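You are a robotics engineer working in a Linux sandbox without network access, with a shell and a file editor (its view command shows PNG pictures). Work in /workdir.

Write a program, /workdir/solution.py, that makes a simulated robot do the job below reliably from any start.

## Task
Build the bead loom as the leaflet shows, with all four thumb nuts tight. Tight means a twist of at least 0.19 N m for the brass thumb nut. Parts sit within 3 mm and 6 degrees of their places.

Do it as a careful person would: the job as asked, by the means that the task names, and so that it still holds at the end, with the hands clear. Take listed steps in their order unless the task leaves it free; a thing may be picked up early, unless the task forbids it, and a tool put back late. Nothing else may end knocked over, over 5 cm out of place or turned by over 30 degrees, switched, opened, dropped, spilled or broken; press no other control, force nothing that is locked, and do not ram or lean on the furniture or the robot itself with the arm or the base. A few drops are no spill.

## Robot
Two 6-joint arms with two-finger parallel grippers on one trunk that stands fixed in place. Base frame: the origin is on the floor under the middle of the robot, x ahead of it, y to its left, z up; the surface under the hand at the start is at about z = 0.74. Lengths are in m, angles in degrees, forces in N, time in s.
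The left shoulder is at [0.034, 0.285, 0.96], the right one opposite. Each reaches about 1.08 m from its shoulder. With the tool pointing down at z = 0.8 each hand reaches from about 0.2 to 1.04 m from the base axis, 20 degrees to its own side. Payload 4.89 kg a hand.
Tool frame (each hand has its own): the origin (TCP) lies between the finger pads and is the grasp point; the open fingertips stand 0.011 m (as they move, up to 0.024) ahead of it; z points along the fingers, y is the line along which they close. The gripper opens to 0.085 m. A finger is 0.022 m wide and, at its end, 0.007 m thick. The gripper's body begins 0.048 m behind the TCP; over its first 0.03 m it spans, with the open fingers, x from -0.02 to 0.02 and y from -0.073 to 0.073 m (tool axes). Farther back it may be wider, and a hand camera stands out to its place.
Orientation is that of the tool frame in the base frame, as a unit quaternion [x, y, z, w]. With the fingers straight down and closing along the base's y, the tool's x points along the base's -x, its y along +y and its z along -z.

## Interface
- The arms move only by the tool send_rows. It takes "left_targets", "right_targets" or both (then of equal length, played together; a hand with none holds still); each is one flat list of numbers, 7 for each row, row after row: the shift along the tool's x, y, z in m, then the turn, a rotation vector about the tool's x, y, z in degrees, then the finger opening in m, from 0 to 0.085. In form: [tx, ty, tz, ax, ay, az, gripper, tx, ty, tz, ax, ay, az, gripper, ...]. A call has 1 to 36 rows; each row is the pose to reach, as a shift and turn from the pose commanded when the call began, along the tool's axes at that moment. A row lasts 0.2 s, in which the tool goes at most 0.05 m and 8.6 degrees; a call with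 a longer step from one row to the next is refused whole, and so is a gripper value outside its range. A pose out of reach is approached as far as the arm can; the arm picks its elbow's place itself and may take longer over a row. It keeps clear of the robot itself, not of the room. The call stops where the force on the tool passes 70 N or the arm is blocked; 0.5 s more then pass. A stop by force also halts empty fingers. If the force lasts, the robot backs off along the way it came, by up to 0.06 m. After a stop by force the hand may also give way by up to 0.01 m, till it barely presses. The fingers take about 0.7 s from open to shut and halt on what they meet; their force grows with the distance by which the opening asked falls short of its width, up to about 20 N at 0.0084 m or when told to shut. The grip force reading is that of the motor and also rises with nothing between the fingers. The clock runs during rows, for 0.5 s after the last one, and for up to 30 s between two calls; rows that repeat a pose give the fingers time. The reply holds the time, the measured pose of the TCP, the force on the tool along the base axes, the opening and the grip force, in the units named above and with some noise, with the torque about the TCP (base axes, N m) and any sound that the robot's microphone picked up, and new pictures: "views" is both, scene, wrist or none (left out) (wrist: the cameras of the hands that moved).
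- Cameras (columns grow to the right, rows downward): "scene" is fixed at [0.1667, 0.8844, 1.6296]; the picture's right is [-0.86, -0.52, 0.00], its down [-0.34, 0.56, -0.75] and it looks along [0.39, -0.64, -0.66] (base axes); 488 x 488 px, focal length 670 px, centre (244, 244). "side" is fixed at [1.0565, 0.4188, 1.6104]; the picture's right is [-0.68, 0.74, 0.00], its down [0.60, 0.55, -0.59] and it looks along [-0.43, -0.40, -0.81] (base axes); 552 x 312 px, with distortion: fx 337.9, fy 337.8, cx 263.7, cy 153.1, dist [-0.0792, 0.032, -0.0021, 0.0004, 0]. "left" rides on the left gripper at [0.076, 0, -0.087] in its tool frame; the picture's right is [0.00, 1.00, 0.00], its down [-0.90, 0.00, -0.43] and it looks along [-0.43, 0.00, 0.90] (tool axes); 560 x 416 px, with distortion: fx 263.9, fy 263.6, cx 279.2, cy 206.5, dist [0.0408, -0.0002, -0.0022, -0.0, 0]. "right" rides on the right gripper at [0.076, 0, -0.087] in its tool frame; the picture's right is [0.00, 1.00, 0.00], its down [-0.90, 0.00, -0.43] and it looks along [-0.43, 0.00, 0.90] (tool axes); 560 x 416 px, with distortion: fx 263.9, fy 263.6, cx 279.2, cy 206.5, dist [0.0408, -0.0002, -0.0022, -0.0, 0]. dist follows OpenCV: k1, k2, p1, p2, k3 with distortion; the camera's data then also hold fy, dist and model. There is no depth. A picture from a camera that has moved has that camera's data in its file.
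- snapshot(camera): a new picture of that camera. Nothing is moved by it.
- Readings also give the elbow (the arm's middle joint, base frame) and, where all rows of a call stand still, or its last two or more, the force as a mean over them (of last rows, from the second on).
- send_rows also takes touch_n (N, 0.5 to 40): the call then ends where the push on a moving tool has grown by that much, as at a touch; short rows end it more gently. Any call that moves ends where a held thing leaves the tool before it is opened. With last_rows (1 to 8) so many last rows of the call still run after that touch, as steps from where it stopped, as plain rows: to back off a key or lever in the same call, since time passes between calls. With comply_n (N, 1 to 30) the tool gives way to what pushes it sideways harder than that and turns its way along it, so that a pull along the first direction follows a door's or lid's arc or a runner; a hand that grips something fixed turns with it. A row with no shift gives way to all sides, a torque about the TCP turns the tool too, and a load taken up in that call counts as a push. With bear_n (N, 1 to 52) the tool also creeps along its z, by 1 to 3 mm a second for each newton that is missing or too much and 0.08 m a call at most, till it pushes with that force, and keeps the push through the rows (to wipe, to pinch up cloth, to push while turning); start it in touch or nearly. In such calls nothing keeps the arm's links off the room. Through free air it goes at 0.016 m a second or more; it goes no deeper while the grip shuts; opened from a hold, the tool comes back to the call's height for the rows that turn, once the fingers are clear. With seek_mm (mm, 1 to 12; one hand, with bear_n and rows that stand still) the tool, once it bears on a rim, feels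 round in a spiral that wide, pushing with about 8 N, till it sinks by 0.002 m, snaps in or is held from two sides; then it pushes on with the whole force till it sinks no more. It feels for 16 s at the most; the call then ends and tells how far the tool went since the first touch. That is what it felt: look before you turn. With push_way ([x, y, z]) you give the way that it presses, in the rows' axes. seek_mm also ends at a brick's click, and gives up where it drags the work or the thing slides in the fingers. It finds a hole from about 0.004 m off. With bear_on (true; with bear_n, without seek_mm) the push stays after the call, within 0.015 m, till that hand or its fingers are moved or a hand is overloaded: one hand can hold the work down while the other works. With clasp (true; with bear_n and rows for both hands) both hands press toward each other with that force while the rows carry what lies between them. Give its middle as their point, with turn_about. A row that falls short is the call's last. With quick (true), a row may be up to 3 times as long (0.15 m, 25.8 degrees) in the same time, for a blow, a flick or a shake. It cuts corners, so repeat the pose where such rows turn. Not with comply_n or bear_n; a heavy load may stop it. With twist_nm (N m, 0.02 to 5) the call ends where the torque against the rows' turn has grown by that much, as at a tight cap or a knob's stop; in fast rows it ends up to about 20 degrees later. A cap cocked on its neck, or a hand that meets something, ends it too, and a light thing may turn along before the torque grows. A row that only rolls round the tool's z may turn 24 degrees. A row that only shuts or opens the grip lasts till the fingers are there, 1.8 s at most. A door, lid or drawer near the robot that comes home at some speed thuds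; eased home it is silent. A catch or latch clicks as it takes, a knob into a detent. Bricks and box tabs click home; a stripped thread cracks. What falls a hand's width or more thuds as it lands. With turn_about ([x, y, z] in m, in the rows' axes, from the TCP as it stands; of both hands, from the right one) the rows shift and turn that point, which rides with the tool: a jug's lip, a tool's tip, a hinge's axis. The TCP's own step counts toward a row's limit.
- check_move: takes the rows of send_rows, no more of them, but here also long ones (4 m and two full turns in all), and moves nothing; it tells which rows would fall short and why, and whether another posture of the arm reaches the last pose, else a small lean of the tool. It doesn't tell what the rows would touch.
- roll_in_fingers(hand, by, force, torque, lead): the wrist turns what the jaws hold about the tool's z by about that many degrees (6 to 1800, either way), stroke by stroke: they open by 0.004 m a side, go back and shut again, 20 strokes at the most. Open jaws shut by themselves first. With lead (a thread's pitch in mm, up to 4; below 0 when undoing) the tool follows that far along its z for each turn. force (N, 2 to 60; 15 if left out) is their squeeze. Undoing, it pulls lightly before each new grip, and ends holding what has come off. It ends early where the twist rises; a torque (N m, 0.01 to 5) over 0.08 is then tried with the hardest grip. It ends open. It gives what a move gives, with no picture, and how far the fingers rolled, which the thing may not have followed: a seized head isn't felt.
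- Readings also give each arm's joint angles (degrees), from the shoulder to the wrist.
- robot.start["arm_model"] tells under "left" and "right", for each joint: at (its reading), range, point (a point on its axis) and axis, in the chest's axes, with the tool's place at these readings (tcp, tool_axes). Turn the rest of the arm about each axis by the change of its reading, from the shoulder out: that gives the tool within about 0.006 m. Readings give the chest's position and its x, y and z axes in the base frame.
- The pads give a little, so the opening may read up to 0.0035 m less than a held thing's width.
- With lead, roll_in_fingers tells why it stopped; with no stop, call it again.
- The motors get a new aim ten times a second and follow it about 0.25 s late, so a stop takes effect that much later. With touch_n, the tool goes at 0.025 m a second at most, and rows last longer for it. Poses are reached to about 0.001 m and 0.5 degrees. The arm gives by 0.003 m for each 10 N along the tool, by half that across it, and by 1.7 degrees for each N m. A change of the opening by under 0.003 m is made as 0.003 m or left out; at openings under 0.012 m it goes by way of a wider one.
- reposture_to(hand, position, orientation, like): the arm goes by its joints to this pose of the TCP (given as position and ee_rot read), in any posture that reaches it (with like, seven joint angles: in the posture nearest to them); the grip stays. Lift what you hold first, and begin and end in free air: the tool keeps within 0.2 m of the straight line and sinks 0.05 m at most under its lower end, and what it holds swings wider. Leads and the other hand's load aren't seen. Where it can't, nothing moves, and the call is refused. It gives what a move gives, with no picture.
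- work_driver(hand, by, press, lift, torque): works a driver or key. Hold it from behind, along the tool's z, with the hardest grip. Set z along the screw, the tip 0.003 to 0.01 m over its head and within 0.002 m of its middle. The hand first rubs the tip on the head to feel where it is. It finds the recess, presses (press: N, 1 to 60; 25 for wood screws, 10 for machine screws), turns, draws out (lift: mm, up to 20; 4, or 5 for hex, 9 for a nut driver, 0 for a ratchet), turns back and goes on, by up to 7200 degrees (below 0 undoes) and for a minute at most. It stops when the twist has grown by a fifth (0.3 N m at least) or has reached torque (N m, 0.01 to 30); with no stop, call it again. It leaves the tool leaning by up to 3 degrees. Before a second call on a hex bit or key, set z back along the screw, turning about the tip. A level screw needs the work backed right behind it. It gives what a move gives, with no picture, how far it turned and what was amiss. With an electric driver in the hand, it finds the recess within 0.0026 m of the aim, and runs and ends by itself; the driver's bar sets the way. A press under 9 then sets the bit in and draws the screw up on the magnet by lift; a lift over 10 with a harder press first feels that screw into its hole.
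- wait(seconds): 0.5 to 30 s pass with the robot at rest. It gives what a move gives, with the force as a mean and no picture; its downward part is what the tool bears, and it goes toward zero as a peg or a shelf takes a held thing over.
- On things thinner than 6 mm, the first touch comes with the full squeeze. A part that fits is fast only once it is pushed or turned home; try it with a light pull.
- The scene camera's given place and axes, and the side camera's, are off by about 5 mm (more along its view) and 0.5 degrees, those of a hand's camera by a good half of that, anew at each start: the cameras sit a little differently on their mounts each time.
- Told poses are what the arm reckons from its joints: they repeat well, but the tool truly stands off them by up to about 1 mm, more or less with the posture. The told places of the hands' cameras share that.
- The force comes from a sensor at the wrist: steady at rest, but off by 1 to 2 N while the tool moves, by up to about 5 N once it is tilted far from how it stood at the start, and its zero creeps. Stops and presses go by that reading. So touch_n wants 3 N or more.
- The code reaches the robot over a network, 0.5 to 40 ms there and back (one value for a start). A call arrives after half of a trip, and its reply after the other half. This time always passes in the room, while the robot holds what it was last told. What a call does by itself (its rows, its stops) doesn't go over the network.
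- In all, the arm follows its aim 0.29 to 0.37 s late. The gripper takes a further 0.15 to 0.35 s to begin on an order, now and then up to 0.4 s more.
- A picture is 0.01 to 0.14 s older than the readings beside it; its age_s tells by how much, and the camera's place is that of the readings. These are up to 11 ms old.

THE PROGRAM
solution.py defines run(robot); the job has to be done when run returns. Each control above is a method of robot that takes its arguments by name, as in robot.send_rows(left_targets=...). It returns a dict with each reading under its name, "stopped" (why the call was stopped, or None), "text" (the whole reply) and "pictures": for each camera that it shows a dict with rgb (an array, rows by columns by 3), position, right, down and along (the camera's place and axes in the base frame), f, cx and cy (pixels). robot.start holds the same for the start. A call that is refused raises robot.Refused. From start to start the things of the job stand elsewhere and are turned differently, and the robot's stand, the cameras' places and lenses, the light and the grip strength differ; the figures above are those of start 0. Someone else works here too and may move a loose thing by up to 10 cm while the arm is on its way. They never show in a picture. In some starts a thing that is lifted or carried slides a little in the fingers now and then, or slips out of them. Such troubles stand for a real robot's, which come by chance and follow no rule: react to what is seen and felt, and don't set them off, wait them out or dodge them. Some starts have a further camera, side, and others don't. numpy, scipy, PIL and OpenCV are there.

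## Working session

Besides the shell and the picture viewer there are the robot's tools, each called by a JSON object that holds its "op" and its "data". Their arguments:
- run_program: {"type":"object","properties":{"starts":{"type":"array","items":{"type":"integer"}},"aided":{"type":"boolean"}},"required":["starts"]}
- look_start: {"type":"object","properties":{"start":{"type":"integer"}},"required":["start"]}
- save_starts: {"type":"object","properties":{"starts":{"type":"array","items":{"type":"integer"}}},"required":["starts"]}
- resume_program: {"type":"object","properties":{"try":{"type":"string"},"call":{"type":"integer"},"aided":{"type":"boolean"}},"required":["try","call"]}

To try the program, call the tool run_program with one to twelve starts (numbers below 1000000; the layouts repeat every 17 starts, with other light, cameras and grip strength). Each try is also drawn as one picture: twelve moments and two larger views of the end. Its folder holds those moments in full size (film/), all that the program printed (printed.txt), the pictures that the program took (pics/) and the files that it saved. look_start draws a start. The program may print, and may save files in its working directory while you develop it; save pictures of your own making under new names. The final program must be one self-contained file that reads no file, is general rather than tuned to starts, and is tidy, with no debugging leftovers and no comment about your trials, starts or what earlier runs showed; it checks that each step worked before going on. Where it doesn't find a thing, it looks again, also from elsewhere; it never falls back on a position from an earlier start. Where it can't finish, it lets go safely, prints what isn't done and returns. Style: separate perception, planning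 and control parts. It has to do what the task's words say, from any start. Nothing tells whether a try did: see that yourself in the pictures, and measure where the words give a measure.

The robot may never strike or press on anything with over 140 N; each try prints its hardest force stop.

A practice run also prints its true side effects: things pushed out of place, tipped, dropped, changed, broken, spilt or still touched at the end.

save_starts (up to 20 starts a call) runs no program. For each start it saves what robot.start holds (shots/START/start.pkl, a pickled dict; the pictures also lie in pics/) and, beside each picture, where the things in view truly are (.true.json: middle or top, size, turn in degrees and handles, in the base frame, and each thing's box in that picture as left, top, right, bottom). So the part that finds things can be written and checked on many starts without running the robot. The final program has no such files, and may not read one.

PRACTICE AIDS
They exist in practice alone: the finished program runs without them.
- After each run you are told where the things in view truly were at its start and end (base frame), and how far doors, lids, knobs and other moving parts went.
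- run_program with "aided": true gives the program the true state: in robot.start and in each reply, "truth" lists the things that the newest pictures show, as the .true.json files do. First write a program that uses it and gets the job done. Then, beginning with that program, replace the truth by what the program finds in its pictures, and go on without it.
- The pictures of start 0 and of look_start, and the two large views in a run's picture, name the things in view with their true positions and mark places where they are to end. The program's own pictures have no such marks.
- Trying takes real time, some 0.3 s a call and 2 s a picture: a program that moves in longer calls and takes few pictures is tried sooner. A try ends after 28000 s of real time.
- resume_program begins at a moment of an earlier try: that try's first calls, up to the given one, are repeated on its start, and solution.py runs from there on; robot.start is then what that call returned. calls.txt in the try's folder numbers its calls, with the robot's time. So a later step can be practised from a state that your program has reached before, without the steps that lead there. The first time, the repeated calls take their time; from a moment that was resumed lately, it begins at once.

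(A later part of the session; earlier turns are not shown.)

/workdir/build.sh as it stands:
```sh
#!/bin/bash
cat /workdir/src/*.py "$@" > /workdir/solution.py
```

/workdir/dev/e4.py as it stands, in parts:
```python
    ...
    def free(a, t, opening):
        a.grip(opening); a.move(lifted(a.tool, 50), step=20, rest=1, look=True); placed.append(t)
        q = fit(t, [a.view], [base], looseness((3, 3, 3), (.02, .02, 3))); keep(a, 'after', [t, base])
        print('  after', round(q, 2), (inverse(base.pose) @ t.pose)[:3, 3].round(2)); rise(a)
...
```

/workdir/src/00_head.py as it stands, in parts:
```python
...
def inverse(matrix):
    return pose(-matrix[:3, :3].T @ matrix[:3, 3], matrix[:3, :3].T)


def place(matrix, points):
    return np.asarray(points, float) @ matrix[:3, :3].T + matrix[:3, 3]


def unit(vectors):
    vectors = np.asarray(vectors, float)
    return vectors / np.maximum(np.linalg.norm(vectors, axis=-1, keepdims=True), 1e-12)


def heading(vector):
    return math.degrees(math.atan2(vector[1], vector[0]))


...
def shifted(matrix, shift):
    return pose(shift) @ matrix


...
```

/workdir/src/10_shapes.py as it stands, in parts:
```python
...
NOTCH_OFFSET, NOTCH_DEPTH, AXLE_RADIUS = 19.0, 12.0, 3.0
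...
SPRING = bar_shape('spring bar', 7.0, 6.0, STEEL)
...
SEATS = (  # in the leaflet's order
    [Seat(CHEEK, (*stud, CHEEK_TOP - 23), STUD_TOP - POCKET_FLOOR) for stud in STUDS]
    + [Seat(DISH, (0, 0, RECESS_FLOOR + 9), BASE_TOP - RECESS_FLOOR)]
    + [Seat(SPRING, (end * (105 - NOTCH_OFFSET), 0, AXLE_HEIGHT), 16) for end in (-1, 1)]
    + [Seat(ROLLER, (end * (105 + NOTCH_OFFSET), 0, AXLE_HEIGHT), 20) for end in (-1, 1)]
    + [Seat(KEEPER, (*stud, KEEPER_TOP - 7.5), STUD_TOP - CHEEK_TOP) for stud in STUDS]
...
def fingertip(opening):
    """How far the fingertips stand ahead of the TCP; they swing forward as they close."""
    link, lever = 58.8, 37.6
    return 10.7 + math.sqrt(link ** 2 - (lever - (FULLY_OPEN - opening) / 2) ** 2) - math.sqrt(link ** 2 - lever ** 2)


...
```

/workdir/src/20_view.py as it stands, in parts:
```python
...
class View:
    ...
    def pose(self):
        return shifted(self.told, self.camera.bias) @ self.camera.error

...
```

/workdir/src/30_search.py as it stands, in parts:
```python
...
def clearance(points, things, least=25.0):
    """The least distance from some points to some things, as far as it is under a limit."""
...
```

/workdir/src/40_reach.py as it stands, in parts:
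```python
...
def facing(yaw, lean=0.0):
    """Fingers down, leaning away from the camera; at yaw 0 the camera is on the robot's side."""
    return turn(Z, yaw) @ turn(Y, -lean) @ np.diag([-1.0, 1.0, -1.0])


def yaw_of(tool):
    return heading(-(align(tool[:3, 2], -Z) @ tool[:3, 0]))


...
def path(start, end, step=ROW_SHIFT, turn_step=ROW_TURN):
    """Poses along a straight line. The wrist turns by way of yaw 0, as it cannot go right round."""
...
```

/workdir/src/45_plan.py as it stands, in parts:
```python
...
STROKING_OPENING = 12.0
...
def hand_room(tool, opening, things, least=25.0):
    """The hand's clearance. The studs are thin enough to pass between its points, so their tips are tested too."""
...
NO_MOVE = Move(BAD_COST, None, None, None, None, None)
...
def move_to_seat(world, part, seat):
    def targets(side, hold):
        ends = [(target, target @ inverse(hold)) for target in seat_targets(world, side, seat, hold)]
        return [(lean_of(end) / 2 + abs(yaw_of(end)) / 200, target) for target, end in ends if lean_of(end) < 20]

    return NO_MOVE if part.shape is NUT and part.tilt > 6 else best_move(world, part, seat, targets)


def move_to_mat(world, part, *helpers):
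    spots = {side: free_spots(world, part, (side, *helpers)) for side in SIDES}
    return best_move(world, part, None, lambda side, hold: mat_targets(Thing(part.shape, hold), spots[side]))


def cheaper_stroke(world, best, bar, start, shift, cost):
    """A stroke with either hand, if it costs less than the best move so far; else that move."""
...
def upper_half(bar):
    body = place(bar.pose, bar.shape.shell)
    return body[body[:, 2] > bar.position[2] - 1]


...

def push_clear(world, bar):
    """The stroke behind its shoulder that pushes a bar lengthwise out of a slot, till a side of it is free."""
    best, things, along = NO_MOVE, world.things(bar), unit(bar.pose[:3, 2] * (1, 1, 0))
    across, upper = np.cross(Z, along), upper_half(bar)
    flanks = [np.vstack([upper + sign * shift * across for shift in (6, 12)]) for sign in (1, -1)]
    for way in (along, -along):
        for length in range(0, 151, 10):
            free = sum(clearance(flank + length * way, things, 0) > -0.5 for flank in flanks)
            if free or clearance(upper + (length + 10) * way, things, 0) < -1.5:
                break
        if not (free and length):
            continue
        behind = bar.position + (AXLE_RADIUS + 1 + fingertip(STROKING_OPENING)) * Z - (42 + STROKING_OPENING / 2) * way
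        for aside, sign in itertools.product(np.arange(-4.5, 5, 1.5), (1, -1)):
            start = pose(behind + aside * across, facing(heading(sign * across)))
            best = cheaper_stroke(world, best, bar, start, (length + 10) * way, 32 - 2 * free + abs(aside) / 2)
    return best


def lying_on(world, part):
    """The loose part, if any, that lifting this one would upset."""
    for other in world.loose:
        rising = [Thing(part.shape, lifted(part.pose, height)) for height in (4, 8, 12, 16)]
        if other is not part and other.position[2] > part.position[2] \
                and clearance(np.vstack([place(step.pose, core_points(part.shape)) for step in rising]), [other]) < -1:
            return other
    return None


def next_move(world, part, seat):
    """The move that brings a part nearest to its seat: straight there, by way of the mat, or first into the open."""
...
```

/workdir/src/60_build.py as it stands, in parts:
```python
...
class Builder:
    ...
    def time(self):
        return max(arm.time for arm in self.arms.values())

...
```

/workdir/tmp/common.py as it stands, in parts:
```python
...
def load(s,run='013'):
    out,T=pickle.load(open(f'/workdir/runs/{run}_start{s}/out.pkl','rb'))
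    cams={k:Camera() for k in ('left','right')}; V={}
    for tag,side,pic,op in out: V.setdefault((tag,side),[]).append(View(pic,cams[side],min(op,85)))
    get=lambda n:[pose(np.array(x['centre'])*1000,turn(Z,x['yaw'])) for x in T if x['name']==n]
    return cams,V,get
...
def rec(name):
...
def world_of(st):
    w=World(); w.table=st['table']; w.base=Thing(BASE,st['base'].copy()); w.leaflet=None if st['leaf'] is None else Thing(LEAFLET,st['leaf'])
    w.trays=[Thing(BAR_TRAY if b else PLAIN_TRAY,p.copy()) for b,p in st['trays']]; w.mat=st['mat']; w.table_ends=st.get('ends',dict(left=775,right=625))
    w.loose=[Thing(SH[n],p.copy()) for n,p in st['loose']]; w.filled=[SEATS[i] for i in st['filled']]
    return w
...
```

```bash
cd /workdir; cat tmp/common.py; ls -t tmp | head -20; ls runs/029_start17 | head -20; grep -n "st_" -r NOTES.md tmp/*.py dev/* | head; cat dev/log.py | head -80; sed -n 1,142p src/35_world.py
```

```text
import pickle, sys, glob, json, time
sys.path.insert(0,'/workdir/tmp'); from mont import mont
for f in sorted(glob.glob('/workdir/src/*.py')): exec(compile(open(f).read(),f,'exec'))
np.set_printoptions(precision=2,suppress=True,linewidth=170)
def draw(view,things,others=(),box=None,z=3,pad=12,hand=True):
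    E=[Edges(t,view,([view.hand] if hand else [])+[o for o in others if o is not t]).measure(2) for t in things]
    uv=np.vstack([e.pixels for e in E]+[view.project(np.array([t.position for t in things]))])
    if box is None: box=np.r_[np.clip(uv.min(0)-pad,0,view.size-20),np.maximum(uv.max(0)+pad,20)].astype(int)
    box=np.array(box)
    im=cv2.resize(view.rgb[box[1]:box[3],box[0]:box[2],::-1],None,fx=z,fy=z,interpolation=cv2.INTER_CUBIC)
    for e in E:
        for p,a in zip((e.pixels-box[:2]+.5)*z-.5,e.agreement()): cv2.circle(im,(int(p[0]*16),int(p[1]*16)),int(8+3*z),(0,255,0) if a>.5 else (255,0,255),-1,cv2.LINE_AA,4)
    return im
def truth(s,name): return [pose(np.array(t['centre'])*1000,turn(Z,t['yaw'])) for t in json.load(open(f'/workdir/shots/{s}/pics/000_side.true.json'))['things'] if t['name']==name]
STARTS=(0,2,3,5,7,9,10,12,13,15)
def load(s,run='013'):
    out,T=pickle.load(open(f'/workdir/runs/{run}_start{s}/out.pkl','rb'))
    cams={k:Camera() for k in ('left','right')}; V={}
    for tag,side,pic,op in out: V.setdefault((tag,side),[]).append(View(pic,cams[side],min(op,85)))
    get=lambda n:[pose(np.array(x['centre'])*1000,turn(Z,x['yaw'])) for x in T if x['name']==n]
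    return cams,V,get
def loadcal(s):
    cams,V,get=load(s); r=pickle.load(open('/workdir/tmp/cal.pkl','rb'))[s]
    for k in cams: cams[k].error,cams[k].cast=r[k][:2]
    return cams,V,get,Thing(BASE,r['right'][2])
def ortho(v,F,hx,hy,z,step=0.5):
    P=np.stack(np.meshgrid(np.arange(-hx,hx+step/2,step),np.arange(hy,-hy-step/2,-step),[z]),-1)[:,:,0]
    return sample(v.rgb[:,:,::-1].astype(np.float32),v.project(place(F,P))).astype(np.uint8)
SH={s.name:s for s in (CHEEK,KEEPER,NUT,DISH,ROLLER,SPRING)}
def rec(name):
    f=open(f'/workdir/runs/{name}/rec.pkl','rb'); R=[]
    try:
        while True: r=pickle.load(f); R+=r if isinstance(r,list) else [r]
    except (EOFError,pickle.UnpicklingError): pass
    for tag,n,vs,T,k in R:
        V=[]
        for side,p,op,err,bias,cast in vs:
            c=Camera(); c.error,c.bias,c.cast=err,bias,cast
            v=View({**p,'rgb':cv2.imdecode(p['rgb'],-1)},c,op); v.side=side; V.append(v)
        yield tag,n,V,T,k
def world_of(st):
    w=World(); w.table=st['table']; w.base=Thing(BASE,st['base'].copy()); w.leaflet=None if st['leaf'] is None else Thing(LEAFLET,st['leaf'])
    w.trays=[Thing(BAR_TRAY if b else PLAIN_TRAY,p.copy()) for b,p in st['trays']]; w.mat=st['mat']; w.table_ends=st.get('ends',dict(left=775,right=625))
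    w.loose=[Thing(SH[n],p.copy()) for n,p in st['loose']]; w.filled=[SEATS[i] for i in st['filled']]
    return w
def pics(run,side,first,count,cam=None,openings=None):
    import os
    fs=sorted(f for f in os.listdir(f'/workdir/runs/{run}/pics') if f.endswith(side+'.json') and not f.startswith('000'))[first:first+count]
    cam=cam or Camera(); V=[]
    for i,f in enumerate(fs):
        p=json.load(open(f'/workdir/runs/{run}/pics/{f}')); p['rgb']=cv2.imread(f'/workdir/runs/{run}/pics/{f[:-4]}png')[:,:,::-1].copy()
        V.append(View(p,cam,openings[i] if openings else 85.0))
    return V
x11.py
x10.py
m.png
m_028_start110.png
st_028_start110.pkl
m_028_start37.png
st_028_start37.pkl
x9.py
o2.txt
o1.txt
x8.py
cast_019_start32.pkl
cast_026_start43.pkl
cast_019_start30.pkl
cast_026_start42.pkl
cast_019_start27.pkl
cast_026_start41.pkl
cast_019_start26.pkl
cast_026_start40.pkl
cast_019_start24.pkl
calls.txt
film
film.png
log.txt
pics
printed.txt
rec.pkl
solution.py
tmp/dims.py:11:    un=lambda x:([T@twist_pose(x[nd+6*k:][:6]*free*[1,1,1,.01,.01,.01]) for k,T in enumerate(T0s)],dict(zip(names,x[:nd])))
tmp/dims.py:29:        x=least_squares(f,x,max_nfev=6).x
tmp/geo.py:4:from scipy.optimize import least_squares
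tmp/t2.py:21:        T=pose(c0,turn(Z,yaw))@twist_pose(x[:6]*[1,1,1,.01,.01,.01]); M=twist_pose(x[6:12]*[1,1,1,.01,.01,.01])
tmp/t2.py:22:        for k,c in enumerate(C): c.T=c.told@M@twist_pose(x[12+nd+6*k:][:6]*[1,1,1,.01,.01,.01])
tmp/t2.py:34:        x=least_squares(f,x,method='trf',max_nfev=5).x
tmp/t2.py:38:    res[s,hand]=twist_pose(x[6:12]*[1,1,1,.01,.01,.01])
tmp/t6.py:20:    x=np.r_[d0,np.zeros(6)]; un=lambda x:(twist_pose(x[7:]*[1,1,1,.01,.01,.01]),dict(zip(names,x[:7])))
tmp/t6.py:29:        x=least_squares(f,x,max_nfev=6).x
tmp/v.py:3:base=twist_pose(np.array([557.5441, -56.0074, 740.5085, 0.0013, 0.001, -1.2021]))


# ---- development wrapper (never part of the final program)
import pickle, resource, time, traceback
np.set_printoptions(precision=1, suppress=True, linewidth=200)
_F = open('log.txt', 'w'); _S = dict(b=None, T=None, t=0, n=0); _R = open('rec.pkl', 'wb')
_TN = {'cheek': 'loom cheek', 'keeper': 'axle keeper', 'dish': 'bead dish', 'spring bar': 'spring bar', 'roller': 'warp roller', 'nut': 'brass thumb nut'}
def L(*a): print(f"[{_S['t']:5.0f} #{_S['n']}]", *a, file=_F, flush=True)
def _truth(name, near):
    T = [x for x in (_S['T'] or []) if x['name'] == _TN.get(name, name)]
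    if not T: return None
    return min(T, key=lambda x: np.linalg.norm(np.array(x['centre']) * 1000 - near))
def _err(thing):
    x = _truth(thing.shape.name, thing.position)
    return '' if x is None else f"truth-est {np.array(x['centre']) * 1000 - thing.position} yaw {x['yaw']} tilt {x['tilt']}"
def _keep(tag, views, **k):
    pickle.dump((tag, _S['n'], [(v.side, {**v.picture, 'rgb': cv2.imencode('.png', v.rgb)[1]}, v.opening, v.camera.error.copy(), v.camera.bias.copy(), v.camera.cast.copy()) for v in views], _S['T'], k), _R); _R.flush()
def _wrap(cls, name):
    def deco(f):
        old = getattr(cls, name); setattr(cls, name, lambda self, *a, **k: f(old, self, *a, **k))
    return deco
@_wrap(Arm, 'take_in')
def _(old, self, reply, asked=None):
    self.reply, self.force = reply, np.array(reply[self.side + '_wrist_force']); old(self, reply, asked)
@_wrap(Arm, 'send')
def _(old, self, poses, opening=None, look=False, **o):
    old(self, poses, opening, look, **o); r = self.reply; _S['t'] = r['time_s']; _S['n'] += 1
    if self.view is not None: self.view.side, self.view.picture = self.side, r['pictures'][self.side]
    if r.get('truth') and self.view is not None: _S['T'] = r['truth']
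    _S['g'] = max(_S.get('g', 0), r[self.side + '_grasp_force'])
    for line in r['text'].split('\n'):
        if 'sound' in line.lower() or 'heard' in line.lower(): L(' SOUND', line[:150])
    if self.stopped or _S.get('v'):
        w = _S['b'].world; p = place(self.tool, self.load.position) if self.load else self.tool[:3, 3]
        L('   .' if _S.get('v') else ' stop', place(inverse(w.base.pose), p) if w.base else p, f'yaw {yaw_of(self.tool):.1f} F', self.force, f'Tz {self.twist} w {self.opening:.1f}', (self.stopped or '').split(':', 1)[-1][:50])
def _state(w):
    return dict(table=w.table, base=w.base and w.base.pose.copy(), leaf=w.leaflet and w.leaflet.pose, trays=[(t.shape is BAR_TRAY, t.pose.copy()) for t in w.trays], mat=w.mat, ends=dict(w.table_ends),
                loose=[(p.shape.name, p.pose.copy()) for p in w.loose], filled=[SEATS.index(s) for s in w.filled])
@_wrap(Builder, 'survey')
def _(old, self):
    old(self); w = self.world
    L('survey', w.base.position, f'{heading(w.base.pose[:3, 0]):.1f}', 'bias', self.arms['right'].camera.bias, 'trays', len(w.trays), 'ends', *w.table_ends.values(), 'missing', [k.name for k in w.missing().elements()])
@_wrap(World, 'update_parts')
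def _(old, self, views, spot, radius):
    before = _state(self); t = time.time(); old(self, views, spot, radius); _keep('inspect', views, spot=spot, radius=radius, before=before, after=_state(self))
    L(' inspect', spot[:2], radius, 'missing', [k.name for k in self.missing().elements()], f'{time.time() - t:.0f}s', *[f'| {p.shape.name} {p.position} tilt {p.tilt:.0f}' for p in self.loose if p.tilt > 25 and np.linalg.norm((p.position - spot)[:2]) < radius])
@_wrap(Builder, 'plan')
def _(old, self, seat):
    m = old(self, seat)
    if m is None: L('PLAN', SEATS.index(seat), 'in seat already'); return m
    if isinstance(m, Stroke): L(f'PLAN {SEATS.index(seat)} ROLL {m.side} cost {m.cost:.1f} start', m.start[:3, 3] - m.part.position, 'way', m.end[:3, 3] - m.start[:3, 3], 'at', m.part.position, _err(m.part)); return m
    g = m.grasp
    L(f'PLAN {SEATS.index(seat)} {g.part.shape.name} {m.side} {"seat" if m.seat else "mat"} cost {m.cost:.1f} lean {g.lean} w {g.width:.0f} open {g.opening:.0f} yaw {yaw_of(g.tool):.0f} tilt {g.part.tilt:.0f}->{Thing(g.part.shape, m.target).tilt:.0f} endlean {lean_of(m.target @ inverse(g.hold)):.0f} at', g.part.position, _err(g.part)); return m
@_wrap(World, 'still_there')
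def _(old, self, part, view, earlier):
    p0 = part.pose.copy(); r = old(self, part, view, earlier); _keep('hover', [view], part=(part.shape.name, p0), ok=r, state=_state(self))
    L(' hover', r, part.position - p0[:3, 3], f'{Match(part, [view], self.things(part)).share:.2f}'); return r
_held = held_pose
def held_pose(load, view):
    H, slid = _held(load, view); d = pose_twist(H @ inverse(load.pose)); _keep('held', [view], load=(load.shape.name, load.pose.copy()))
    L(' held', 'SLID' if slid else '', H[:3, 3] - load.position, f'pitch {math.degrees(d[4]):.1f}', '%.2f->%.2f' % tuple(Match(Thing(load.shape, view.tool @ p), [view]).share for p in (load.pose, H)), f'w {view.opening:.1f}', _err(Thing(load.shape, view.tool @ load.pose))); return H, slid
@_wrap(World, 'track_base')
def _(old, self, views, others=()):
    p0 = self.base.pose.copy(); r = old(self, views, others); d = gap_between(p0, self.base.pose)
    if not r or d[0] > .5 or d[1] > .3: L(' track', r, len(views), self.base.position - p0[:3, 3], f'{d[1]:.2f}', f'{Match(self.base, views, self.things(self.base) + list(others)).share:.2f}')
    if not r: _keep('track', views, state=_state(self))
    return r
@_wrap(Builder, 'insert')
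def _(old, self, arm, seat, target):
    _S['v'] = 1; n = _S['n']
    try: h = old(self, arm, seat, target)
    finally: _S['v'] = 0
    L(f' inserted {h:.1f} in {_S["n"] - n} calls'); return h
@_wrap(Builder, 'stroke')
def _(old, self, arm, stroke):
    _S['v'] = 1
    try: old(self, arm, stroke)
    finally: _S['v'] = 0
@_wrap(Builder, 'screw_down')
def _(old, self, arm, seat, height):


# ============================================================================ perception: what is where

SIDES = {'left': 1, 'right': -1}


class World:
    """Everything that has been seen, and which seats of the loom are filled."""

    def __init__(self):
        self.table, self.table_ends = TABLE_GUESS, dict.fromkeys(SIDES, 560.0)
        self.base = self.leaflet = None
        self.trays, self.loose, self.filled = [], [], []
        self.mat, self.failures = np.zeros((0, 3)), []

    def seated(self, seat):
        return Thing(seat.shape, self.base.pose @ seat.pose)

    def open_seats(self):
        return [seat for seat in SEATS if seat not in self.filled]

    def things(self, *but):
        known = [self.base, self.leaflet, *self.trays, *self.loose]
        known += [self.seated(seat) for seat in self.filled if seat not in but]
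        return [thing for thing in known if thing is not None and thing not in but]

    def obstacles(self, *but):
        return self.things(*but) + [Thing(TABLE, pose(self.table * Z))]

    def missing(self):
        """How many parts of each kind are neither in the loom nor known to lie somewhere."""
        needed = collections.Counter(seat.shape for seat in self.open_seats())
        return needed - collections.Counter(part.shape for part in self.loose)

    def misgiving(self, tool):
        """A cost for bringing the hand down where that has failed before."""
        return 5 * sum(np.linalg.norm((tool - failed)[:2, 3]) < 4 and gap_between(tool, failed)[1] < 12
                       for failed in self.failures)

    def map_table(self, views):
        """Finds the leaflet, the trays, the bare mat and the table's ends from above."""
        self.leaflet = find_leaflet(views, self.table) or self.leaflet
        trays = flat_candidates(PLAIN_TRAY, TRAY_RIM, views, self.table, 2)
        self.trays = [tray for score, tray in trays if score > 0.6]
        grid = Grid(views, (WORK_AREA[0][0], -900, self.table), (WORK_AREA[1][0], 900, self.table), 5.0)
        inland = ndimage.distance_transform_edt(grid.material('mat') > 0.5, grid.step)
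        self.mat = grid.low + 3 * grid.step * np.argwhere(inland[::3, ::3] > 30)
        across = grid.low[1] + grid.step * np.flatnonzero((grid.material('table') > 0.5).sum(0) > 15)
        self.table_ends = {side: (sign * across).max(initial=500.0) for side, sign in SIDES.items()}

    def measure_tray(self, tray, views):
        """Fits a tray and tells whether, and at which end, it has cradles for the bars."""
        trials = [Thing(PLAIN_TRAY, tray.pose @ pose((x, y, 0))) for x, y in itertools.product((-4, 0, 4), repeat=2)]
        tray.pose = max(trials, key=lambda trial: fit(trial, views, (), FLAT, (4, 2, 1.5)).share).pose
        ways = [Thing(BAR_TRAY, tray.pose @ pose(rotation=turn(Z, yaw))) for yaw in (0, 180)]
        evidence = [Match(way, views).evidence for way in ways]
        if np.ptp(evidence) > 0.15 * (Match(ways[0], views).shown - Match(tray, views).shown):
            tray.shape, tray.pose = BAR_TRAY, ways[np.argmax(evidence)].pose

    def track_base(self, views, others=()):
        """Follows small shifts of the base. Returns False where it is no longer there."""
        trial = Thing(BASE, self.base.pose)
        if fit(trial, views, self.things(self.base) + list(others), FLAT, (6, 3, 2, 1.5)).share < 0.45:
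            return False
        self.base.pose = pose((*trial.position[:2], self.table), turn(Z, heading(trial.pose[:3, 0])))
        return True

    def update_parts(self, views, spot, radius):
        """Replaces what was known of the loose parts round a spot by what the views show."""
        expected = [part for part in self.loose + self.fallen_into_seats(views)
                    if np.linalg.norm((part.position - spot)[:2]) < radius - 45]
        self.loose = [part for part in self.loose if part not in expected]
        highest = STUD_TOP if self.base.distance([spot])[0] < radius / 2 else 26
        self.loose += detect_parts(views, spot, radius, self.table, self.missing(), self.obstacles(), expected, highest)

    def fallen_into_seats(self, views):
        """Parts of the kind that comes next, lying in those open seats where the views suggest one."""
        shape = self.open_seats()[0].shape
        guesses = [Thing(shape, lifted(self.seated(seat).pose, 1)) for seat in self.open_seats()
                   if seat.shape is shape or seat.shape in BARS and shape in BARS]
        return [guess for guess in guesses if shows_colour(guess, views, self.things())]

    def still_there(self, part, view, earlier_views):
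        """Whether a new view shows a loose part where it was; if so, it sharpens the part's pose."""
        others, trial = self.things(part), Thing(part.shape, part.pose)
        fit(trial, earlier_views + [view], others, looseness((2, 2, 0.05), (0.02, 0.02, 2)), (3, 2))
        if Match(trial, [view], others).share < (0.18 if shows_colour(trial, [view], others) else 0.3):
            return False
        part.pose = trial.pose
        return True

    def misplacement(self, seat, part):
        """How far a part is off a seat: sideways and upward in millimetres, and in degrees."""
        home = self.seated(seat).pose
        axes = [2] if seat.shape in (NUT, *BARS) else [0, 2]
        angles = [angle_between(home[:3, axis], part.pose[:3, axis]) for axis in axes]
        if seat.shape is not NUT:
            angles[0] = abs(wrap(angles[0], 180))
        shift = part.position - home[:3, 3]
        return np.linalg.norm(shift[:2]), shift[2], max(angles)

    def is_home(self, seat, views):
        """Whether the views show a part well in a seat, rather than riding on its rim."""
        home, others = self.seated(seat).pose, self.things(seat)
        starts = [home, lifted(home, 5)]
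        if seat.shape in BARS:
            starts += [lifted(home, 6) @ pose(4 * end * Z, turn(X, -pitch * end))
                       for end, pitch in itertools.product((-1, 1), (6, 11))]
        else:
            starts.append(home @ pose((5 if seat.shape is KEEPER else 0) * Z, turn(X, 180)))
        parts = [Thing(seat.shape, start) for start in starts]
        match, part = max(((fit(part, views, others, looseness((1, 1, 3), 2)), part) for part in parts),
                          key=lambda trial: trial[0].evidence)
        aside, above, angle = self.misplacement(seat, part)
        return (match.share > 0.4 and aside < 2.5 and abs(above) < seat.leeway and angle < 5
                and shows_colour(part, views, others))

    def part_in(self, seat):
        """The loose part, if any, that is in a seat after all; a nut need only be on its stud."""
        limits = (6, 10, 30) if seat.shape is NUT else (2.5, seat.leeway - 0.8, 4)
        return next((part for part in self.loose if part.shape is seat.shape
                     and np.less(self.misplacement(seat, part), limits).all()), None)

    def doubtful_seats(self, views):
        """The filled seats whose parts the views should show, but don't."""
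        matches = {seat: Match(self.seated(seat), views, self.things(seat)) for seat in self.filled}
        return [seat for seat, match in matches.items() if match.shown > 60 and match.share < 0.2]


def held_pose(load, view):
    """Where a view shows a held part, in the tool frame, and whether that is plainly not where it was."""
    before = Match(Thing(load.shape, view.tool @ load.pose), [view])
    trials = []
    for x, z, pitch in itertools.product((0, -3, 3), (0, 4, 9), (0, -10, 10)):
        part = Thing(load.shape, view.tool @ pose((x, 0, z), turn(Y, pitch)) @ load.pose)
        match = fit(part, [view], (), BETWEEN_PADS, (6, 3, 2, 1.5), view.tool[:3, :3])
        trials.append((match.evidence * (0.88 if x else 1), match.share, inverse(view.tool) @ part.pose))
        if before.share > 0.8 * trials[0][1] > 0.35:
            return trials[-1][2], False
    _, share, seen = max(trials, key=lambda trial: trial[0])
    return seen, share > 0.45 and before.share < 0.7 * share
```

```bash
cd /workdir; grep -v "^\[.*\]    \." runs/029_start30/log.txt | grep -E "PLAN|SETBACK|SLOT|STROKE|SEATED|stop" | cut -c1-190 | head -70
```

```text
[  127 #32] PLAN 0 cheek left mat cost 10.0 lean 0 w 64 open 78 yaw -0 tilt 0->0 endlean 0 at [844.6 199.1 767.8] truth-est [-0.6  0.9  1.2] yaw -90.0 tilt 0
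[  155 #41]  stop [ 93.9 155.4  23.3] yaw -0.2 F [ 0.  -0.6  0.8] Tz 0.01 w 63.9  the force on the tool changed by as much as was a
[  173 #47] PLAN 0 cheek right seat cost 1.0 lean 0 w 64 open 78 yaw -0 tilt 0->0 endlean 0 at [669.6  44.6 761.7] truth-est [-0.6  0.4  1.3] yaw -90.0 tilt 0
[  195 #56] SETBACK more than the cheek came up with the hand [669.6  44.5 761.7]
[  233 #68] PLAN 0 cheek right seat cost 2.9 lean 0 w 14 open 28 yaw 90 tilt 0->0 endlean 0 at [669.5  44.3 761.7] truth-est [-0.5  0.7  1.3] yaw -90.0 tilt 0
[  281 #86]  SEATED 0 True 0.70 [ 0.4 -0.2  0.4] truth-est [-0.5  0.5  1.3] yaw -93.0 tilt 0
[  292 #89] PLAN 1 cheek right seat cost 1.0 lean 0 w 64 open 78 yaw -0 tilt 0->0 endlean 0 at [670.5 199.6 767.7] truth-est [-0.5  0.4  1.3] yaw -90.0 tilt 0
[  338 #106]  SEATED 1 True 0.72 [ 0.1 -0.3  0.9] truth-est [-0.5  0.1  1.3] yaw -93.0 tilt 0
[  353 #110] PLAN 2 cheek left seat cost 10.0 lean 15 w 64 open 78 yaw -0 tilt 0->0 endlean 15 at [728.6 199.5 767.8] truth-est [-0.6  0.5  1.2] yaw -90.0 tilt 0
[  401 #127]  SEATED 2 True 0.77 [0.3 0.3 0.6] truth-est [-0.5  0.5  1.3] yaw -93.0 tilt 0
[  411 #130] PLAN 3 cheek left seat cost 0.0 lean 0 w 64 open 78 yaw -0 tilt 0->0 endlean 0 at [786.7 199.1 767.7] truth-est [-0.7  0.9  1.3] yaw -90.0 tilt 0
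[  457 #147]  SEATED 3 True 0.76 [0.3 0.1 0.4] truth-est [0.5 0.2 1.3] yaw -92.0 tilt 0
[  473 #151] PLAN 4 dish right seat cost 1.5 lean 0 w 50 open 64 yaw -6 tilt 0->0 endlean 0 at [ 683.7 -393.2  753.9] truth-est [0.3 0.2 1.1] yaw -6.0 tilt 0
[  517 #168]  SEATED 4 True 0.71 [0.7 0.2 0.9] truth-est [0.1 0.8 1.3] yaw 87.0 tilt 0
[  527 #171] PLAN 5 spring bar right seat cost 0.0 lean 0 w 14 open 28 yaw -6 tilt 0->0 endlean 0 at [ 808.  -323.3  760.6] truth-est [-0.   0.3  1.4] yaw -96.0 tilt 0
[  562 #179] SLOT spring bar gap 40
[  566 #181] SETBACK dropped in slot [ 813.7 -225.9  817.4]
[  616 #189] PLAN 5 spring bar right seat cost 0.0 lean 0 w 14 open 28 yaw -6 tilt 0->0 endlean 0 at [ 798.7 -411.   760.7] truth-est [-0.7  0.   1.3] yaw -96.0 tilt 0
[  667 #206]  SEATED 5 True 0.54 [0.8 1.1 1.2] truth-est [-0.3 -0.3  1.3] yaw -93.0 tilt 0
[  682 #209] PLAN 6 spring bar right seat cost 40.5 lean 0 w 14 open 22 yaw -3 tilt 0->0 endlean 0 at [ 812.8 -228.8  745.7] truth-est [-0.8  0.8  1.3] yaw -93.0 tilt 51
[  706 #213]  stop [-173.7    0.2   36.2] yaw -3.0 F [-0.1 -0.2  1.9] Tz 0.0 w 21.3  the force on the tool changed by as much as was a
[  710 #215] SETBACK the fingers did not close on the spring bar [ 812.7 -228.7  745.7]
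[  757 #223] PLAN 6 spring bar right seat cost 45.4 lean 0 w 14 open 22 yaw -3 tilt 0->0 endlean 0 at [ 812.2 -228.7  745.7] truth-est [-0.2  0.7  1.3] yaw -93.0 tilt 51
[  784 #227]  stop [-173.7    0.9   37.8] yaw -2.9 F [-1.2 -0.8  0.5] Tz 0.01 w 21.6  the force on the tool changed by as much as was a
[  787 #229] SETBACK the fingers did not close on the spring bar [ 812.5 -228.8  745.7]
[  840 #237] PLAN 6 spring bar right seat cost 47.6 lean 15 w 14 open 18 yaw -3 tilt 0->0 endlean 15 at [ 812.2 -228.7  745.6] truth-est [-0.2  0.7  1.4] yaw -93.0 tilt 51
[  868 #241]  stop [-172.9    2.8   31.8] yaw -3.2 F [-0.2 -0.4  1.5] Tz 0.0 w 18.4  the force on the tool changed by as much as was a
[  872 #243] SETBACK the fingers did not close on the spring bar [ 812.3 -228.7  745.6]
[  923 #251] PLAN 6 spring bar right seat cost 50.5 lean 0 w 14 open 22 yaw -3 tilt 0->0 endlean 0 at [ 812.1 -228.7  745.7] truth-est [-0.1  0.7  1.3] yaw -93.0 tilt 51
[  951 #255]  stop [-173.5    0.9   37.7] yaw -3.0 F [-1.3 -1.6  1.2] Tz 0.01 w 21.3  the force on the tool changed by as much as was a
[  954 #257] SETBACK the fingers did not close on the spring bar [ 812.3 -228.8  745.7]
[ 1004 #265] PLAN 6 spring bar right seat cost 54.4 lean 0 w 14 open 22 yaw -3 tilt 0->0 endlean 0 at [ 812.2 -229.   745.7] truth-est [-0.2  1.   1.3] yaw -93.0 tilt 51
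[ 1034 #269]  stop [-173.6    0.7   37.7] yaw -2.7 F [-0.2 -1.   1. ] Tz 0.0 w 21.6  the force on the tool changed by as much as was a
[ 1037 #271] SETBACK the fingers did not close on the spring bar [ 812.4 -229.   745.7]
[ 1176 #300] PLAN 6 spring bar right seat cost 53.2 lean 0 w 14 open 22 yaw -3 tilt 0->18 endlean 18 at [ 811.8 -228.6  745.7] truth-est [0.2 0.6 1.3] yaw -93.0 tilt 51
[ 1206 #304]  stop [-173.4   -8.7   38.8] yaw -2.9 F [-0.5 -0.9  1.3] Tz 0.01 w 21.9  the force on the tool changed by as much as was a
[ 1209 #306] SETBACK the fingers did not close on the spring bar [ 811.7 -228.7  745.7]
[ 1262 #314] PLAN 6 spring bar right seat cost 52.0 lean 0 w 14 open 22 yaw -3 tilt 0->18 endlean 18 at [ 812.4 -228.6  745.7] truth-est [-0.4  0.6  1.3] yaw -93.0 tilt 51
[ 1291 #318]  stop [-173.3   11.2   37.7] yaw -2.9 F [-0.6 -1.6  1.4] Tz 0.0 w 21.9  the force on the tool changed by as much as was a
[ 1294 #320] SETBACK the fingers did not close on the spring bar [ 812.7 -228.6  745.7]
[ 1346 #328] PLAN 6 spring bar right mat cost 48.2 lean 0 w 14 open 18 yaw -3 tilt 0->0 endlean 0 at [ 812.1 -228.8  747.3] truth-est [-0.1  0.8 -0.3] yaw -93.0 tilt 51
[ 1388 #337]  stop [-70.7 162.7   8.9] yaw -0.0 F [0.7 0.3 1.5] Tz 0.01 w 13.6  the force on the tool changed by as much as was a
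[ 1405 #344] PLAN 6 spring bar right seat cost 1.3 lean 0 w 14 open 28 yaw 0 tilt 0->0 endlean 0 at [ 655.5 -120.   745.7] truth-est [-0.5 -0.   1.3] yaw -90.0 tilt 56
[ 1453 #361]  SEATED 6 True 0.56 [0.3 2.1 0.4] truth-est [0.5 0.9 1.3] yaw -93.0 tilt 52
[ 1464 #364] PLAN 7 roller right seat cost 0.6 lean 0 w 22 open 30 yaw -7 tilt 0->0 endlean 0 at [ 813.2 -279.6  760.7] truth-est [-0.2  0.6  1.3] yaw -96.0 tilt 0
[ 1488 #372] SLOT roller gap 40
[ 1492 #374] SETBACK dropped in slot [ 812.9 -226.   816.9]
[ 1544 #382] PLAN 7 roller right seat cost 0.6 lean 0 w 22 open 30 yaw -6 tilt 0->0 endlean 0 at [ 803.3 -367.3  760.6] truth-est [-0.3  0.3  1.4] yaw -96.0 tilt 0
[ 1592 #399]  SEATED 7 True 0.80 [1.1 0.3 0.2] truth-est [1.4 0.9 1.3] yaw -93.0 tilt 0
[ 1605 #402] PLAN 8 roller right mat cost 14.4 lean 0 w 64 open 78 yaw 88 tilt 0->0 endlean 0 at [ 813.1 -229.9  749.6] truth-est [-0.1  0.9  1.4] yaw -92.0 tilt 33
[ 1648 #412]  stop [-71.4 162.7  11.1] yaw 0.1 F [-0.3  0.5  1.9] Tz 0.02 w 63.6  the force on the tool changed by as much as was a
[ 1666 #418] PLAN 8 roller left seat cost 2.1 lean 0 w 22 open 30 yaw -90 tilt 0->0 endlean 0 at [ 655.2 -120.1  749.7] truth-est [-0.2  0.1  1.3] yaw -180.0 tilt 34
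[ 1718 #435]  SEATED 8 True 0.79 [0.3 0.6 0.2] truth-est [-0.2  0.9  1.3] yaw -92.0 tilt 31
```

```bash
cd /workdir; cat dev/slot.py; cat > tmp/x12.py <<'E'
exec(open('/workdir/tmp/common.py').read())
import os
for run,n0 in (('029_start17',173),('029_start30',209)):
    if not os.path.exists(f'tmp/st_{run}.pkl'):
        for tag,n,V,T,k in rec(run):
            if tag=='inspect' and n>=n0-1:
                pickle.dump(k['after'],open(f'tmp/st_{run}.pkl','wb')); break
    w=world_of(pickle.load(open(f'tmp/st_{run}.pkl','rb'))); bar=[p for p in w.loose if p.shape is SPRING][0]; B=inverse(w.base.pose)
    print(run,'bar',place(B,bar.position),B[:3,:3]@bar.pose[:3,2],[ (place(B,t.position),round(heading((B@t.pose)[:3,0]))) for t in w.trays])
    things=w.things(bar); along=unit(bar.pose[:3,2]*(1,1,0)); across,upper=np.cross(Z,along),upper_half(bar)
    flanks=[np.vstack([upper+s*sh*across for sh in (6,12)]) for s in (1,-1)]
    for way in (along,-along):
        print(' way',B[:3,:3]@way)
        for L in range(0,151,10): print('   ',L,[round(clearance(f+L*way,things,5),1) for f in flanks],round(clearance(upper+(L+10)*way,things,5),1))
    for f in (roll_clear,push_clear):
        t=time.time(); m=f(w,bar); print(f.__name__,m.cost,f'{time.time()-t:.1f}')
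    for f in (lambda:move_to_seat(w,bar,SEATS[6]),lambda:move_to_mat(w,bar,'right')):
        t=time.time(); m=f(); print(m.cost,f'{time.time()-t:.1f}')
E
python3 tmp/x12.py; sed -n 1,290p src/10_shapes.py | grep -n -E "BASE|TRAY|SPRING|AXLE|fingertip|def whole_hand" 
```

```text
# ---- development: bars dropped into the slot beside the base; one faked heavy lift; early stop
def _setup(b):
    old = Builder.pick; done = set(); take_in = Arm.take_in; F = dict(fake=0, n=0)
    def faked(self, reply, asked=None):
        take_in(self, reply, asked)
        if self.load is not None: self.weight += F['fake']
    Arm.take_in = faked
    still = World.still_there
    def st(self, *a):
        F['w0'] = {s: a_.weight for s, a_ in b.arms.items()}; return still(self, *a)
    World.still_there = st
    def pick(self, arm, grasp):
        F['n'] += 1; F['fake'] = 5 * (F['n'] == 2 and b.robot.start['right_position'][1] < -0.29)
        old(self, arm, grasp); L(f' weight {arm.weight - F["w0"][arm.side]:.1f}'); w = self.world; shape = grasp.part.shape
        if shape in BARS and shape not in done:
            done.add(shape); tray = min(w.trays, key=lambda t: t.position[1]); end = -np.sign(w.base.pose[1, 0])
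            gap = tray.distance([place(w.base.pose, (150 * end, 0, 8))])[0]
            seat = w.seated(SEATS[5]).pose; goal = pose(place(w.base.pose, ((150 + gap / 2) * end, 0, 62)), seat[:3, :3])
            ends = [goal @ pose(rotation=turn(Y, yaw) @ turn(Z, spin)) @ inverse(arm.load.pose) for yaw in (0, 180) for spin in BAR_SPINS]
            e = min(ends, key=lambda e: lean_of(e) + abs(yaw_of(e)) / 30); self.travel(arm, lifted(e, 20)); L('SLOT', shape.name, f'gap {gap:.0f}')
            if hand_room(e, 30, w.things()) > 1: arm.move(e, step=3, touch_n=5)
            arm.grip(grasp.width + 8); arm.load = None; raise Setback('dropped in slot', arm.tool[:3, 3])
    Builder.pick = pick
    adv, build = Builder.advance, b.build
    def advance(self, seat):
        if SEATS.index(seat) >= 9: raise SystemExit
        adv(self, seat)
    Builder.advance = advance
    def safe():
        try: build()
        except SystemExit: pass
    b.build = safe
029_start17 bar [-169.13   -0.5     6.98] [ 0.01 -1.   -0.  ] [(array([301.14,  65.99,  -0.02]), -72), (array([-289.44,    2.13,   -0.04]), -84)]
 way [ 0.01 -1.    0.  ]
    0 [np.float64(-0.1), np.float64(-2.0)] 2.8
    10 [np.float64(-0.2), np.float64(-2.0)] 1.8
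    20 [np.float64(-0.3), np.float64(-2.0)] 0.7
    30 [np.float64(-0.3), np.float64(-2.0)] -0.3
    40 [np.float64(-0.3), np.float64(-2.0)] -1.4
    50 [np.float64(-0.3), np.float64(-2.0)] -1.9
    60 [np.float64(-0.3), np.float64(-2.0)] -1.9
    70 [np.float64(-0.3), np.float64(-2.0)] -1.9
    80 [np.float64(-0.3), np.float64(-2.0)] -2.0
    90 [np.float64(-0.3), np.float64(-2.0)] -2.0
    100 [np.float64(1.9), np.float64(-2.0)] -2.0
    110 [np.float64(1.9), np.float64(-2.0)] -2.0
    120 [np.float64(1.9), np.float64(-2.0)] -1.7
    130 [np.float64(1.9), np.float64(-2.0)] -1.9
    140 [np.float64(-1.9), np.float64(-2.0)] -9.1
    150 [np.float64(-10.4), np.float64(-8.4)] -17.6
 way [-0.01  1.    0.  ]
    0 [np.float64(-0.1), np.float64(-2.0)] 5.0
    10 [np.float64(-0.0), np.float64(-2.0)] 5
    20 [np.float64(0.0), np.float64(-2.0)] 5
    30 [np.float64(0.1), np.float64(-1.9)] 5
    40 [np.float64(0.2), np.float64(-1.9)] 5
    50 [np.float64(0.3), np.float64(-1.8)] 5
    60 [np.float64(0.3), np.float64(-1.7)] 5
    70 [np.float64(0.4), np.float64(-0.6)] 5
    80 [np.float64(0.5), np.float64(0.4)] 5
    90 [np.float64(0.6), np.float64(1.5)] 5
    100 [np.float64(4.5), np.float64(2.5)] 5
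    110 [np.float64(4.6), np.float64(3.6)] 5
    120 [5, np.float64(4.6)] 5
    130 [5, 5] 5
    140 [5, 5] 5
    150 [5, 5] 5
roll_clear 80.0 0.0
push_clear 80.0 0.0
58.26191598387953 2.6
58.23798383606478 4.7
029_start30 bar [-173.18    0.6     7.01] [-0.01 -1.    0.  ] [(array([299.08,  73.91,   0.01]), -88), (array([-292.13,   52.82,   -0.03]), -94)]
 way [-0.01 -1.    0.  ]
    0 [np.float64(3.9), np.float64(-2.0)] 5
    10 [np.float64(4.0), np.float64(-2.0)] 5
    20 [np.float64(4.1), np.float64(-2.0)] 5
    30 [np.float64(4.2), np.float64(-1.9)] 5
    40 [np.float64(4.2), np.float64(-1.3)] 5
    50 [np.float64(4.3), np.float64(-0.7)] 5
    60 [np.float64(4.4), np.float64(-0.1)] 5
    70 [np.float64(4.5), np.float64(0.5)] 5
    80 [np.float64(4.6), np.float64(1.1)] 5
    90 [np.float64(4.6), np.float64(1.7)] 5
    100 [5, np.float64(2.3)] 5
    110 [5, np.float64(2.9)] 0.7
    120 [np.float64(-1.4), np.float64(1.8)] -7.6
    130 [np.float64(-9.8), np.float64(-6.6)] -16.0
    140 [np.float64(-18.2), np.float64(-15.0)] -23.8
    150 [np.float64(-25.3), np.float64(-22.7)] -30.1
 way [0.01 1.   0.  ]
    0 [np.float64(3.9), np.float64(-2.0)] 5
    10 [np.float64(3.9), np.float64(-2.0)] 5
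    20 [np.float64(3.8), np.float64(-2.0)] 5
    30 [np.float64(3.7), np.float64(-2.0)] 5
    40 [np.float64(3.7), np.float64(-2.0)] 5
    50 [np.float64(3.7), np.float64(-2.0)] 4.7
    60 [np.float64(3.7), np.float64(-2.0)] 4.1
    70 [np.float64(3.7), np.float64(-2.0)] 3.5
    80 [np.float64(3.7), np.float64(-2.0)] 2.9
    90 [np.float64(3.7), np.float64(-2.0)] 2.4
    100 [5, np.float64(-2.0)] 1.8
    110 [5, np.float64(-2.0)] 1.2
    120 [5, np.float64(-2.0)] 0.6
    130 [5, np.float64(-2.0)] 0.3
    140 [5, np.float64(-2.0)] 0.3
    150 [5, np.float64(-2.0)] 0.2
roll_clear 80.0 0.4
push_clear 80.0 0.0
40.47880219510284 2.4
41.71514248561447 3.5
112:BASE_TOP, POCKET_FLOOR, RECESS_FLOOR, STUD_TOP = 23.0, 19.0, 19.0, 86.0
114:NOTCH_OFFSET, NOTCH_DEPTH, AXLE_RADIUS = 19.0, 12.0, 3.0
115:TRAY_FLOOR, TRAY_RIM = 6.0, 13.0
119:    edges = [frame_edges(150, 60, BASE_TOP, UP, OUT, 6),
120:             frame_edges(36, 26, BASE_TOP, UP, IN, 4, kind=HOLLOW)]
121:    edges += [frame_edges(32.6, 7.6, BASE_TOP, UP, IN, 3.5, at=stud, kind=HOLLOW) for stud in STUDS]
126:        solids += [Box((a * x, a * y, 0), (a * far_x, a * far_y, BASE_TOP)) for x, y, far_x, far_y in lands]
128:                 opaque=[Box((-150, -60, 0), (150, 60, BASE_TOP))] + studs)
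184:    solids = [Cylinder(radius, -32, 32), Cylinder(AXLE_RADIUS, -52, 52)]
200:    edges = [frame_edges(half_x - 0.5, half_y - 0.5, TRAY_RIM - 0.8, UP, OUT, 6, corner=6),
201:             frame_edges(half_x - 3.7, half_y - 3.7, TRAY_RIM - 0.8, UP, IN, 6, corner=6, kind=HOLLOW)]
202:    solids = [Box((-half_x, -half_y, -20), (half_x, half_y, TRAY_FLOOR))]
204:        solids += [Box((a * (half_x - 4), -half_y, 0), (a * half_x, half_y, TRAY_RIM)),
205:                   Box((-half_x, a * (half_y - 4), 0), (half_x, a * half_y, TRAY_RIM))]
214:BASE, CHEEK, KEEPER, NUT, DISH = base_shape(), cheek_shape(), keeper_shape(), nut_shape(), dish_shape()
215:ROLLER = bar_shape('roller', 11.0, 11.0, PLAIN, [Cylinder(AXLE_RADIUS, 34, 52), Cylinder(AXLE_RADIUS, -52, -34)])
216:SPRING = bar_shape('spring bar', 7.0, 6.0, STEEL)
217:BARS = (ROLLER, SPRING)
218:PLAIN_TRAY, BAR_TRAY = tray_shape(), tray_shape(list(itertools.product((8.3, 92.3), (-60.7, -16.6, 27.5, 71.5))))
236:AXLE_HEIGHT, KEEPER_TOP = CHEEK_TOP - NOTCH_DEPTH + AXLE_RADIUS, CHEEK_TOP + 10
239:    + [Seat(DISH, (0, 0, RECESS_FLOOR + 9), BASE_TOP - RECESS_FLOOR)]
240:    + [Seat(SPRING, (end * (105 - NOTCH_OFFSET), 0, AXLE_HEIGHT), 16) for end in (-1, 1)]
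241:    + [Seat(ROLLER, (end * (105 + NOTCH_OFFSET), 0, AXLE_HEIGHT), 20) for end in (-1, 1)]
252:def fingertip(opening):
253:    """How far the fingertips stand ahead of the TCP; they swing forward as they close."""
260:    tip, gap = fingertip(opening), opening / 2
273:def whole_hand(opening):
281:    tip, gap, edges = fingertip(opening), opening / 2, []
```

```bash
cd /workdir; python3 - <<'E'
p='src/45_plan.py'; s=open(p).read()
old=s[s.index('def push_clear'):s.index('def lying_on')]
new='''def push_clear(world, bar):
    """The stroke behind its shoulder that pushes a bar lengthwise out of a slot, till more of its sides are free."""
    best, things, along = NO_MOVE, world.things(bar), unit(bar.pose[:3, 2] * (1, 1, 0))
    across, upper = np.cross(Z, along), upper_half(bar)
    flanks = [np.vstack([upper + sign * shift * across for shift in (6, 12, 18)]) for sign in (1, -1)]
    for way in (along, -along):
        free_sides = {}
        for length in range(0, 151, 10):
            free_sides[length] = sum(clearance(flank + length * way, things, 0) > -0.5 for flank in flanks)
            if clearance(upper + (length + 10) * way, things, 0) < -1.5:
                break
        length = max(free_sides, key=free_sides.get)
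        if not length:
            continue
        behind = bar.position + (AXLE_RADIUS + 1 + fingertip(STROKING_OPENING)) * Z - (42 + STROKING_OPENING / 2) * way
        for aside, sign in itertools.product(np.arange(-4.5, 5, 1.5), (1, -1)):
            start = pose(behind + aside * across, facing(heading(sign * across)))
            cost = 32 - 2 * free_sides[length] + abs(aside) / 2
            best = cheaper_stroke(world, best, bar, start, (length + 10) * way, cost)
    return best


'''
open(p,'w').write(s.replace(old,new))
E
cat > tmp/x13.py <<'E'
exec(open('/workdir/tmp/common.py').read())
for run in sys.argv[1:]:
    w=world_of(pickle.load(open(f'tmp/st_{run}.pkl','rb'))); bar=[p for p in w.loose if p.shape is SPRING][0]; B=inverse(w.base.pose)
    print(run)
    for i in range(3):
        t=time.time(); m=next_move(w,bar,SEATS[6]); print(type(m).__name__,round(m.cost,1),m.side,place(B,bar.position),f'{time.time()-t:.1f}s')
        if not isinstance(m,Stroke): break
        print('  start',place(B,m.start[:3,3]),'end',place(B,m.end[:3,3]),'yaw',round(yaw_of(m.start)),'room',[round(hand_room(x,12,w.things(bar)),1) for x in (m.start,m.end)])
        d=m.end[:3,3]-m.start[:3,3]; bar.pose=shifted(bar.pose,d*(1-3.4/np.linalg.norm(d)) if np.linalg.norm(d)>40 else d/2)
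E
(python3 tmp/x13.py 029_start17 028_start37 > tmp/o1.txt 2>&1 &) ; python3 tmp/x13.py 029_start30; sleep 12; cat tmp/o1.txt
```

```text
029_start30
Stroke 30.4 right [-173.18    0.6     7.01] 6.8s
  start [-172.81   48.6    35.29] end [-173.67  -61.39   35.29] yaw 87 room [np.float64(2.8), np.float64(9.2)]
Move 1.3 right [-174.01 -105.99    7.01] 0.1s
```

```bash
cd /workdir; sleep 10; cat tmp/o1.txt; awk 'length>120' src/*.py; ./build.sh; python3 -m py_compile solution.py && wc -l solution.py; python3 -m pyflakes solution.py 2>&1 | head; grep -n -i -E "truth|pickle|open\(|debug|trial[s]? |start [0-9]" solution.py | head -20
```

```text
029_start17
Stroke 30.1 right [-169.13   -0.5     6.98] 7.9s
  start [-167.28  -48.48   35.26] end [-168.3    91.51   35.26] yaw 86 room [np.float64(1.0), np.float64(11.6)]
Move 1.9 right [-170.13  136.1     6.98] 0.2s
028_start37
Stroke 41.0 right [-159.87    8.42    6.91] 8.0s
  start [-164.56  -39.44   35.2 ] end [-160.33   80.48   35.18] yaw 90 room [np.float64(0.8), np.float64(-0.6)]
Stroke 22.9 right [-155.76  124.95    6.89] 7.2s
  start [-154.76  124.92   36.17] end [-130.77  124.07   36.17] yaw 90 room [np.float64(2.0), np.float64(22.9)]
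Move 25.5 right [-143.76  124.52    6.89] 5.4s
2161 solution.py
python3.13: No module named pyflakes
1000:    trials = []
1098:        trials = [Thing(PLAIN_TRAY, tray.pose @ pose((x, y, 0))) for x, y in itertools.product((-4, 0, 4), repeat=2)]
1107:        trial = Thing(BASE, self.base.pose)
1130:        others, trial = self.things(part), Thing(part.shape, part.pose)
1178:    trials = []
```

```bash
cd /workdir; cp solution.py old/solution_030.py; rm -rf old/src_030; cp -r src old/src_030; df -h /workdir | tail -1
```

```text
/dev/vda        252G   14G   68G  17% /
```

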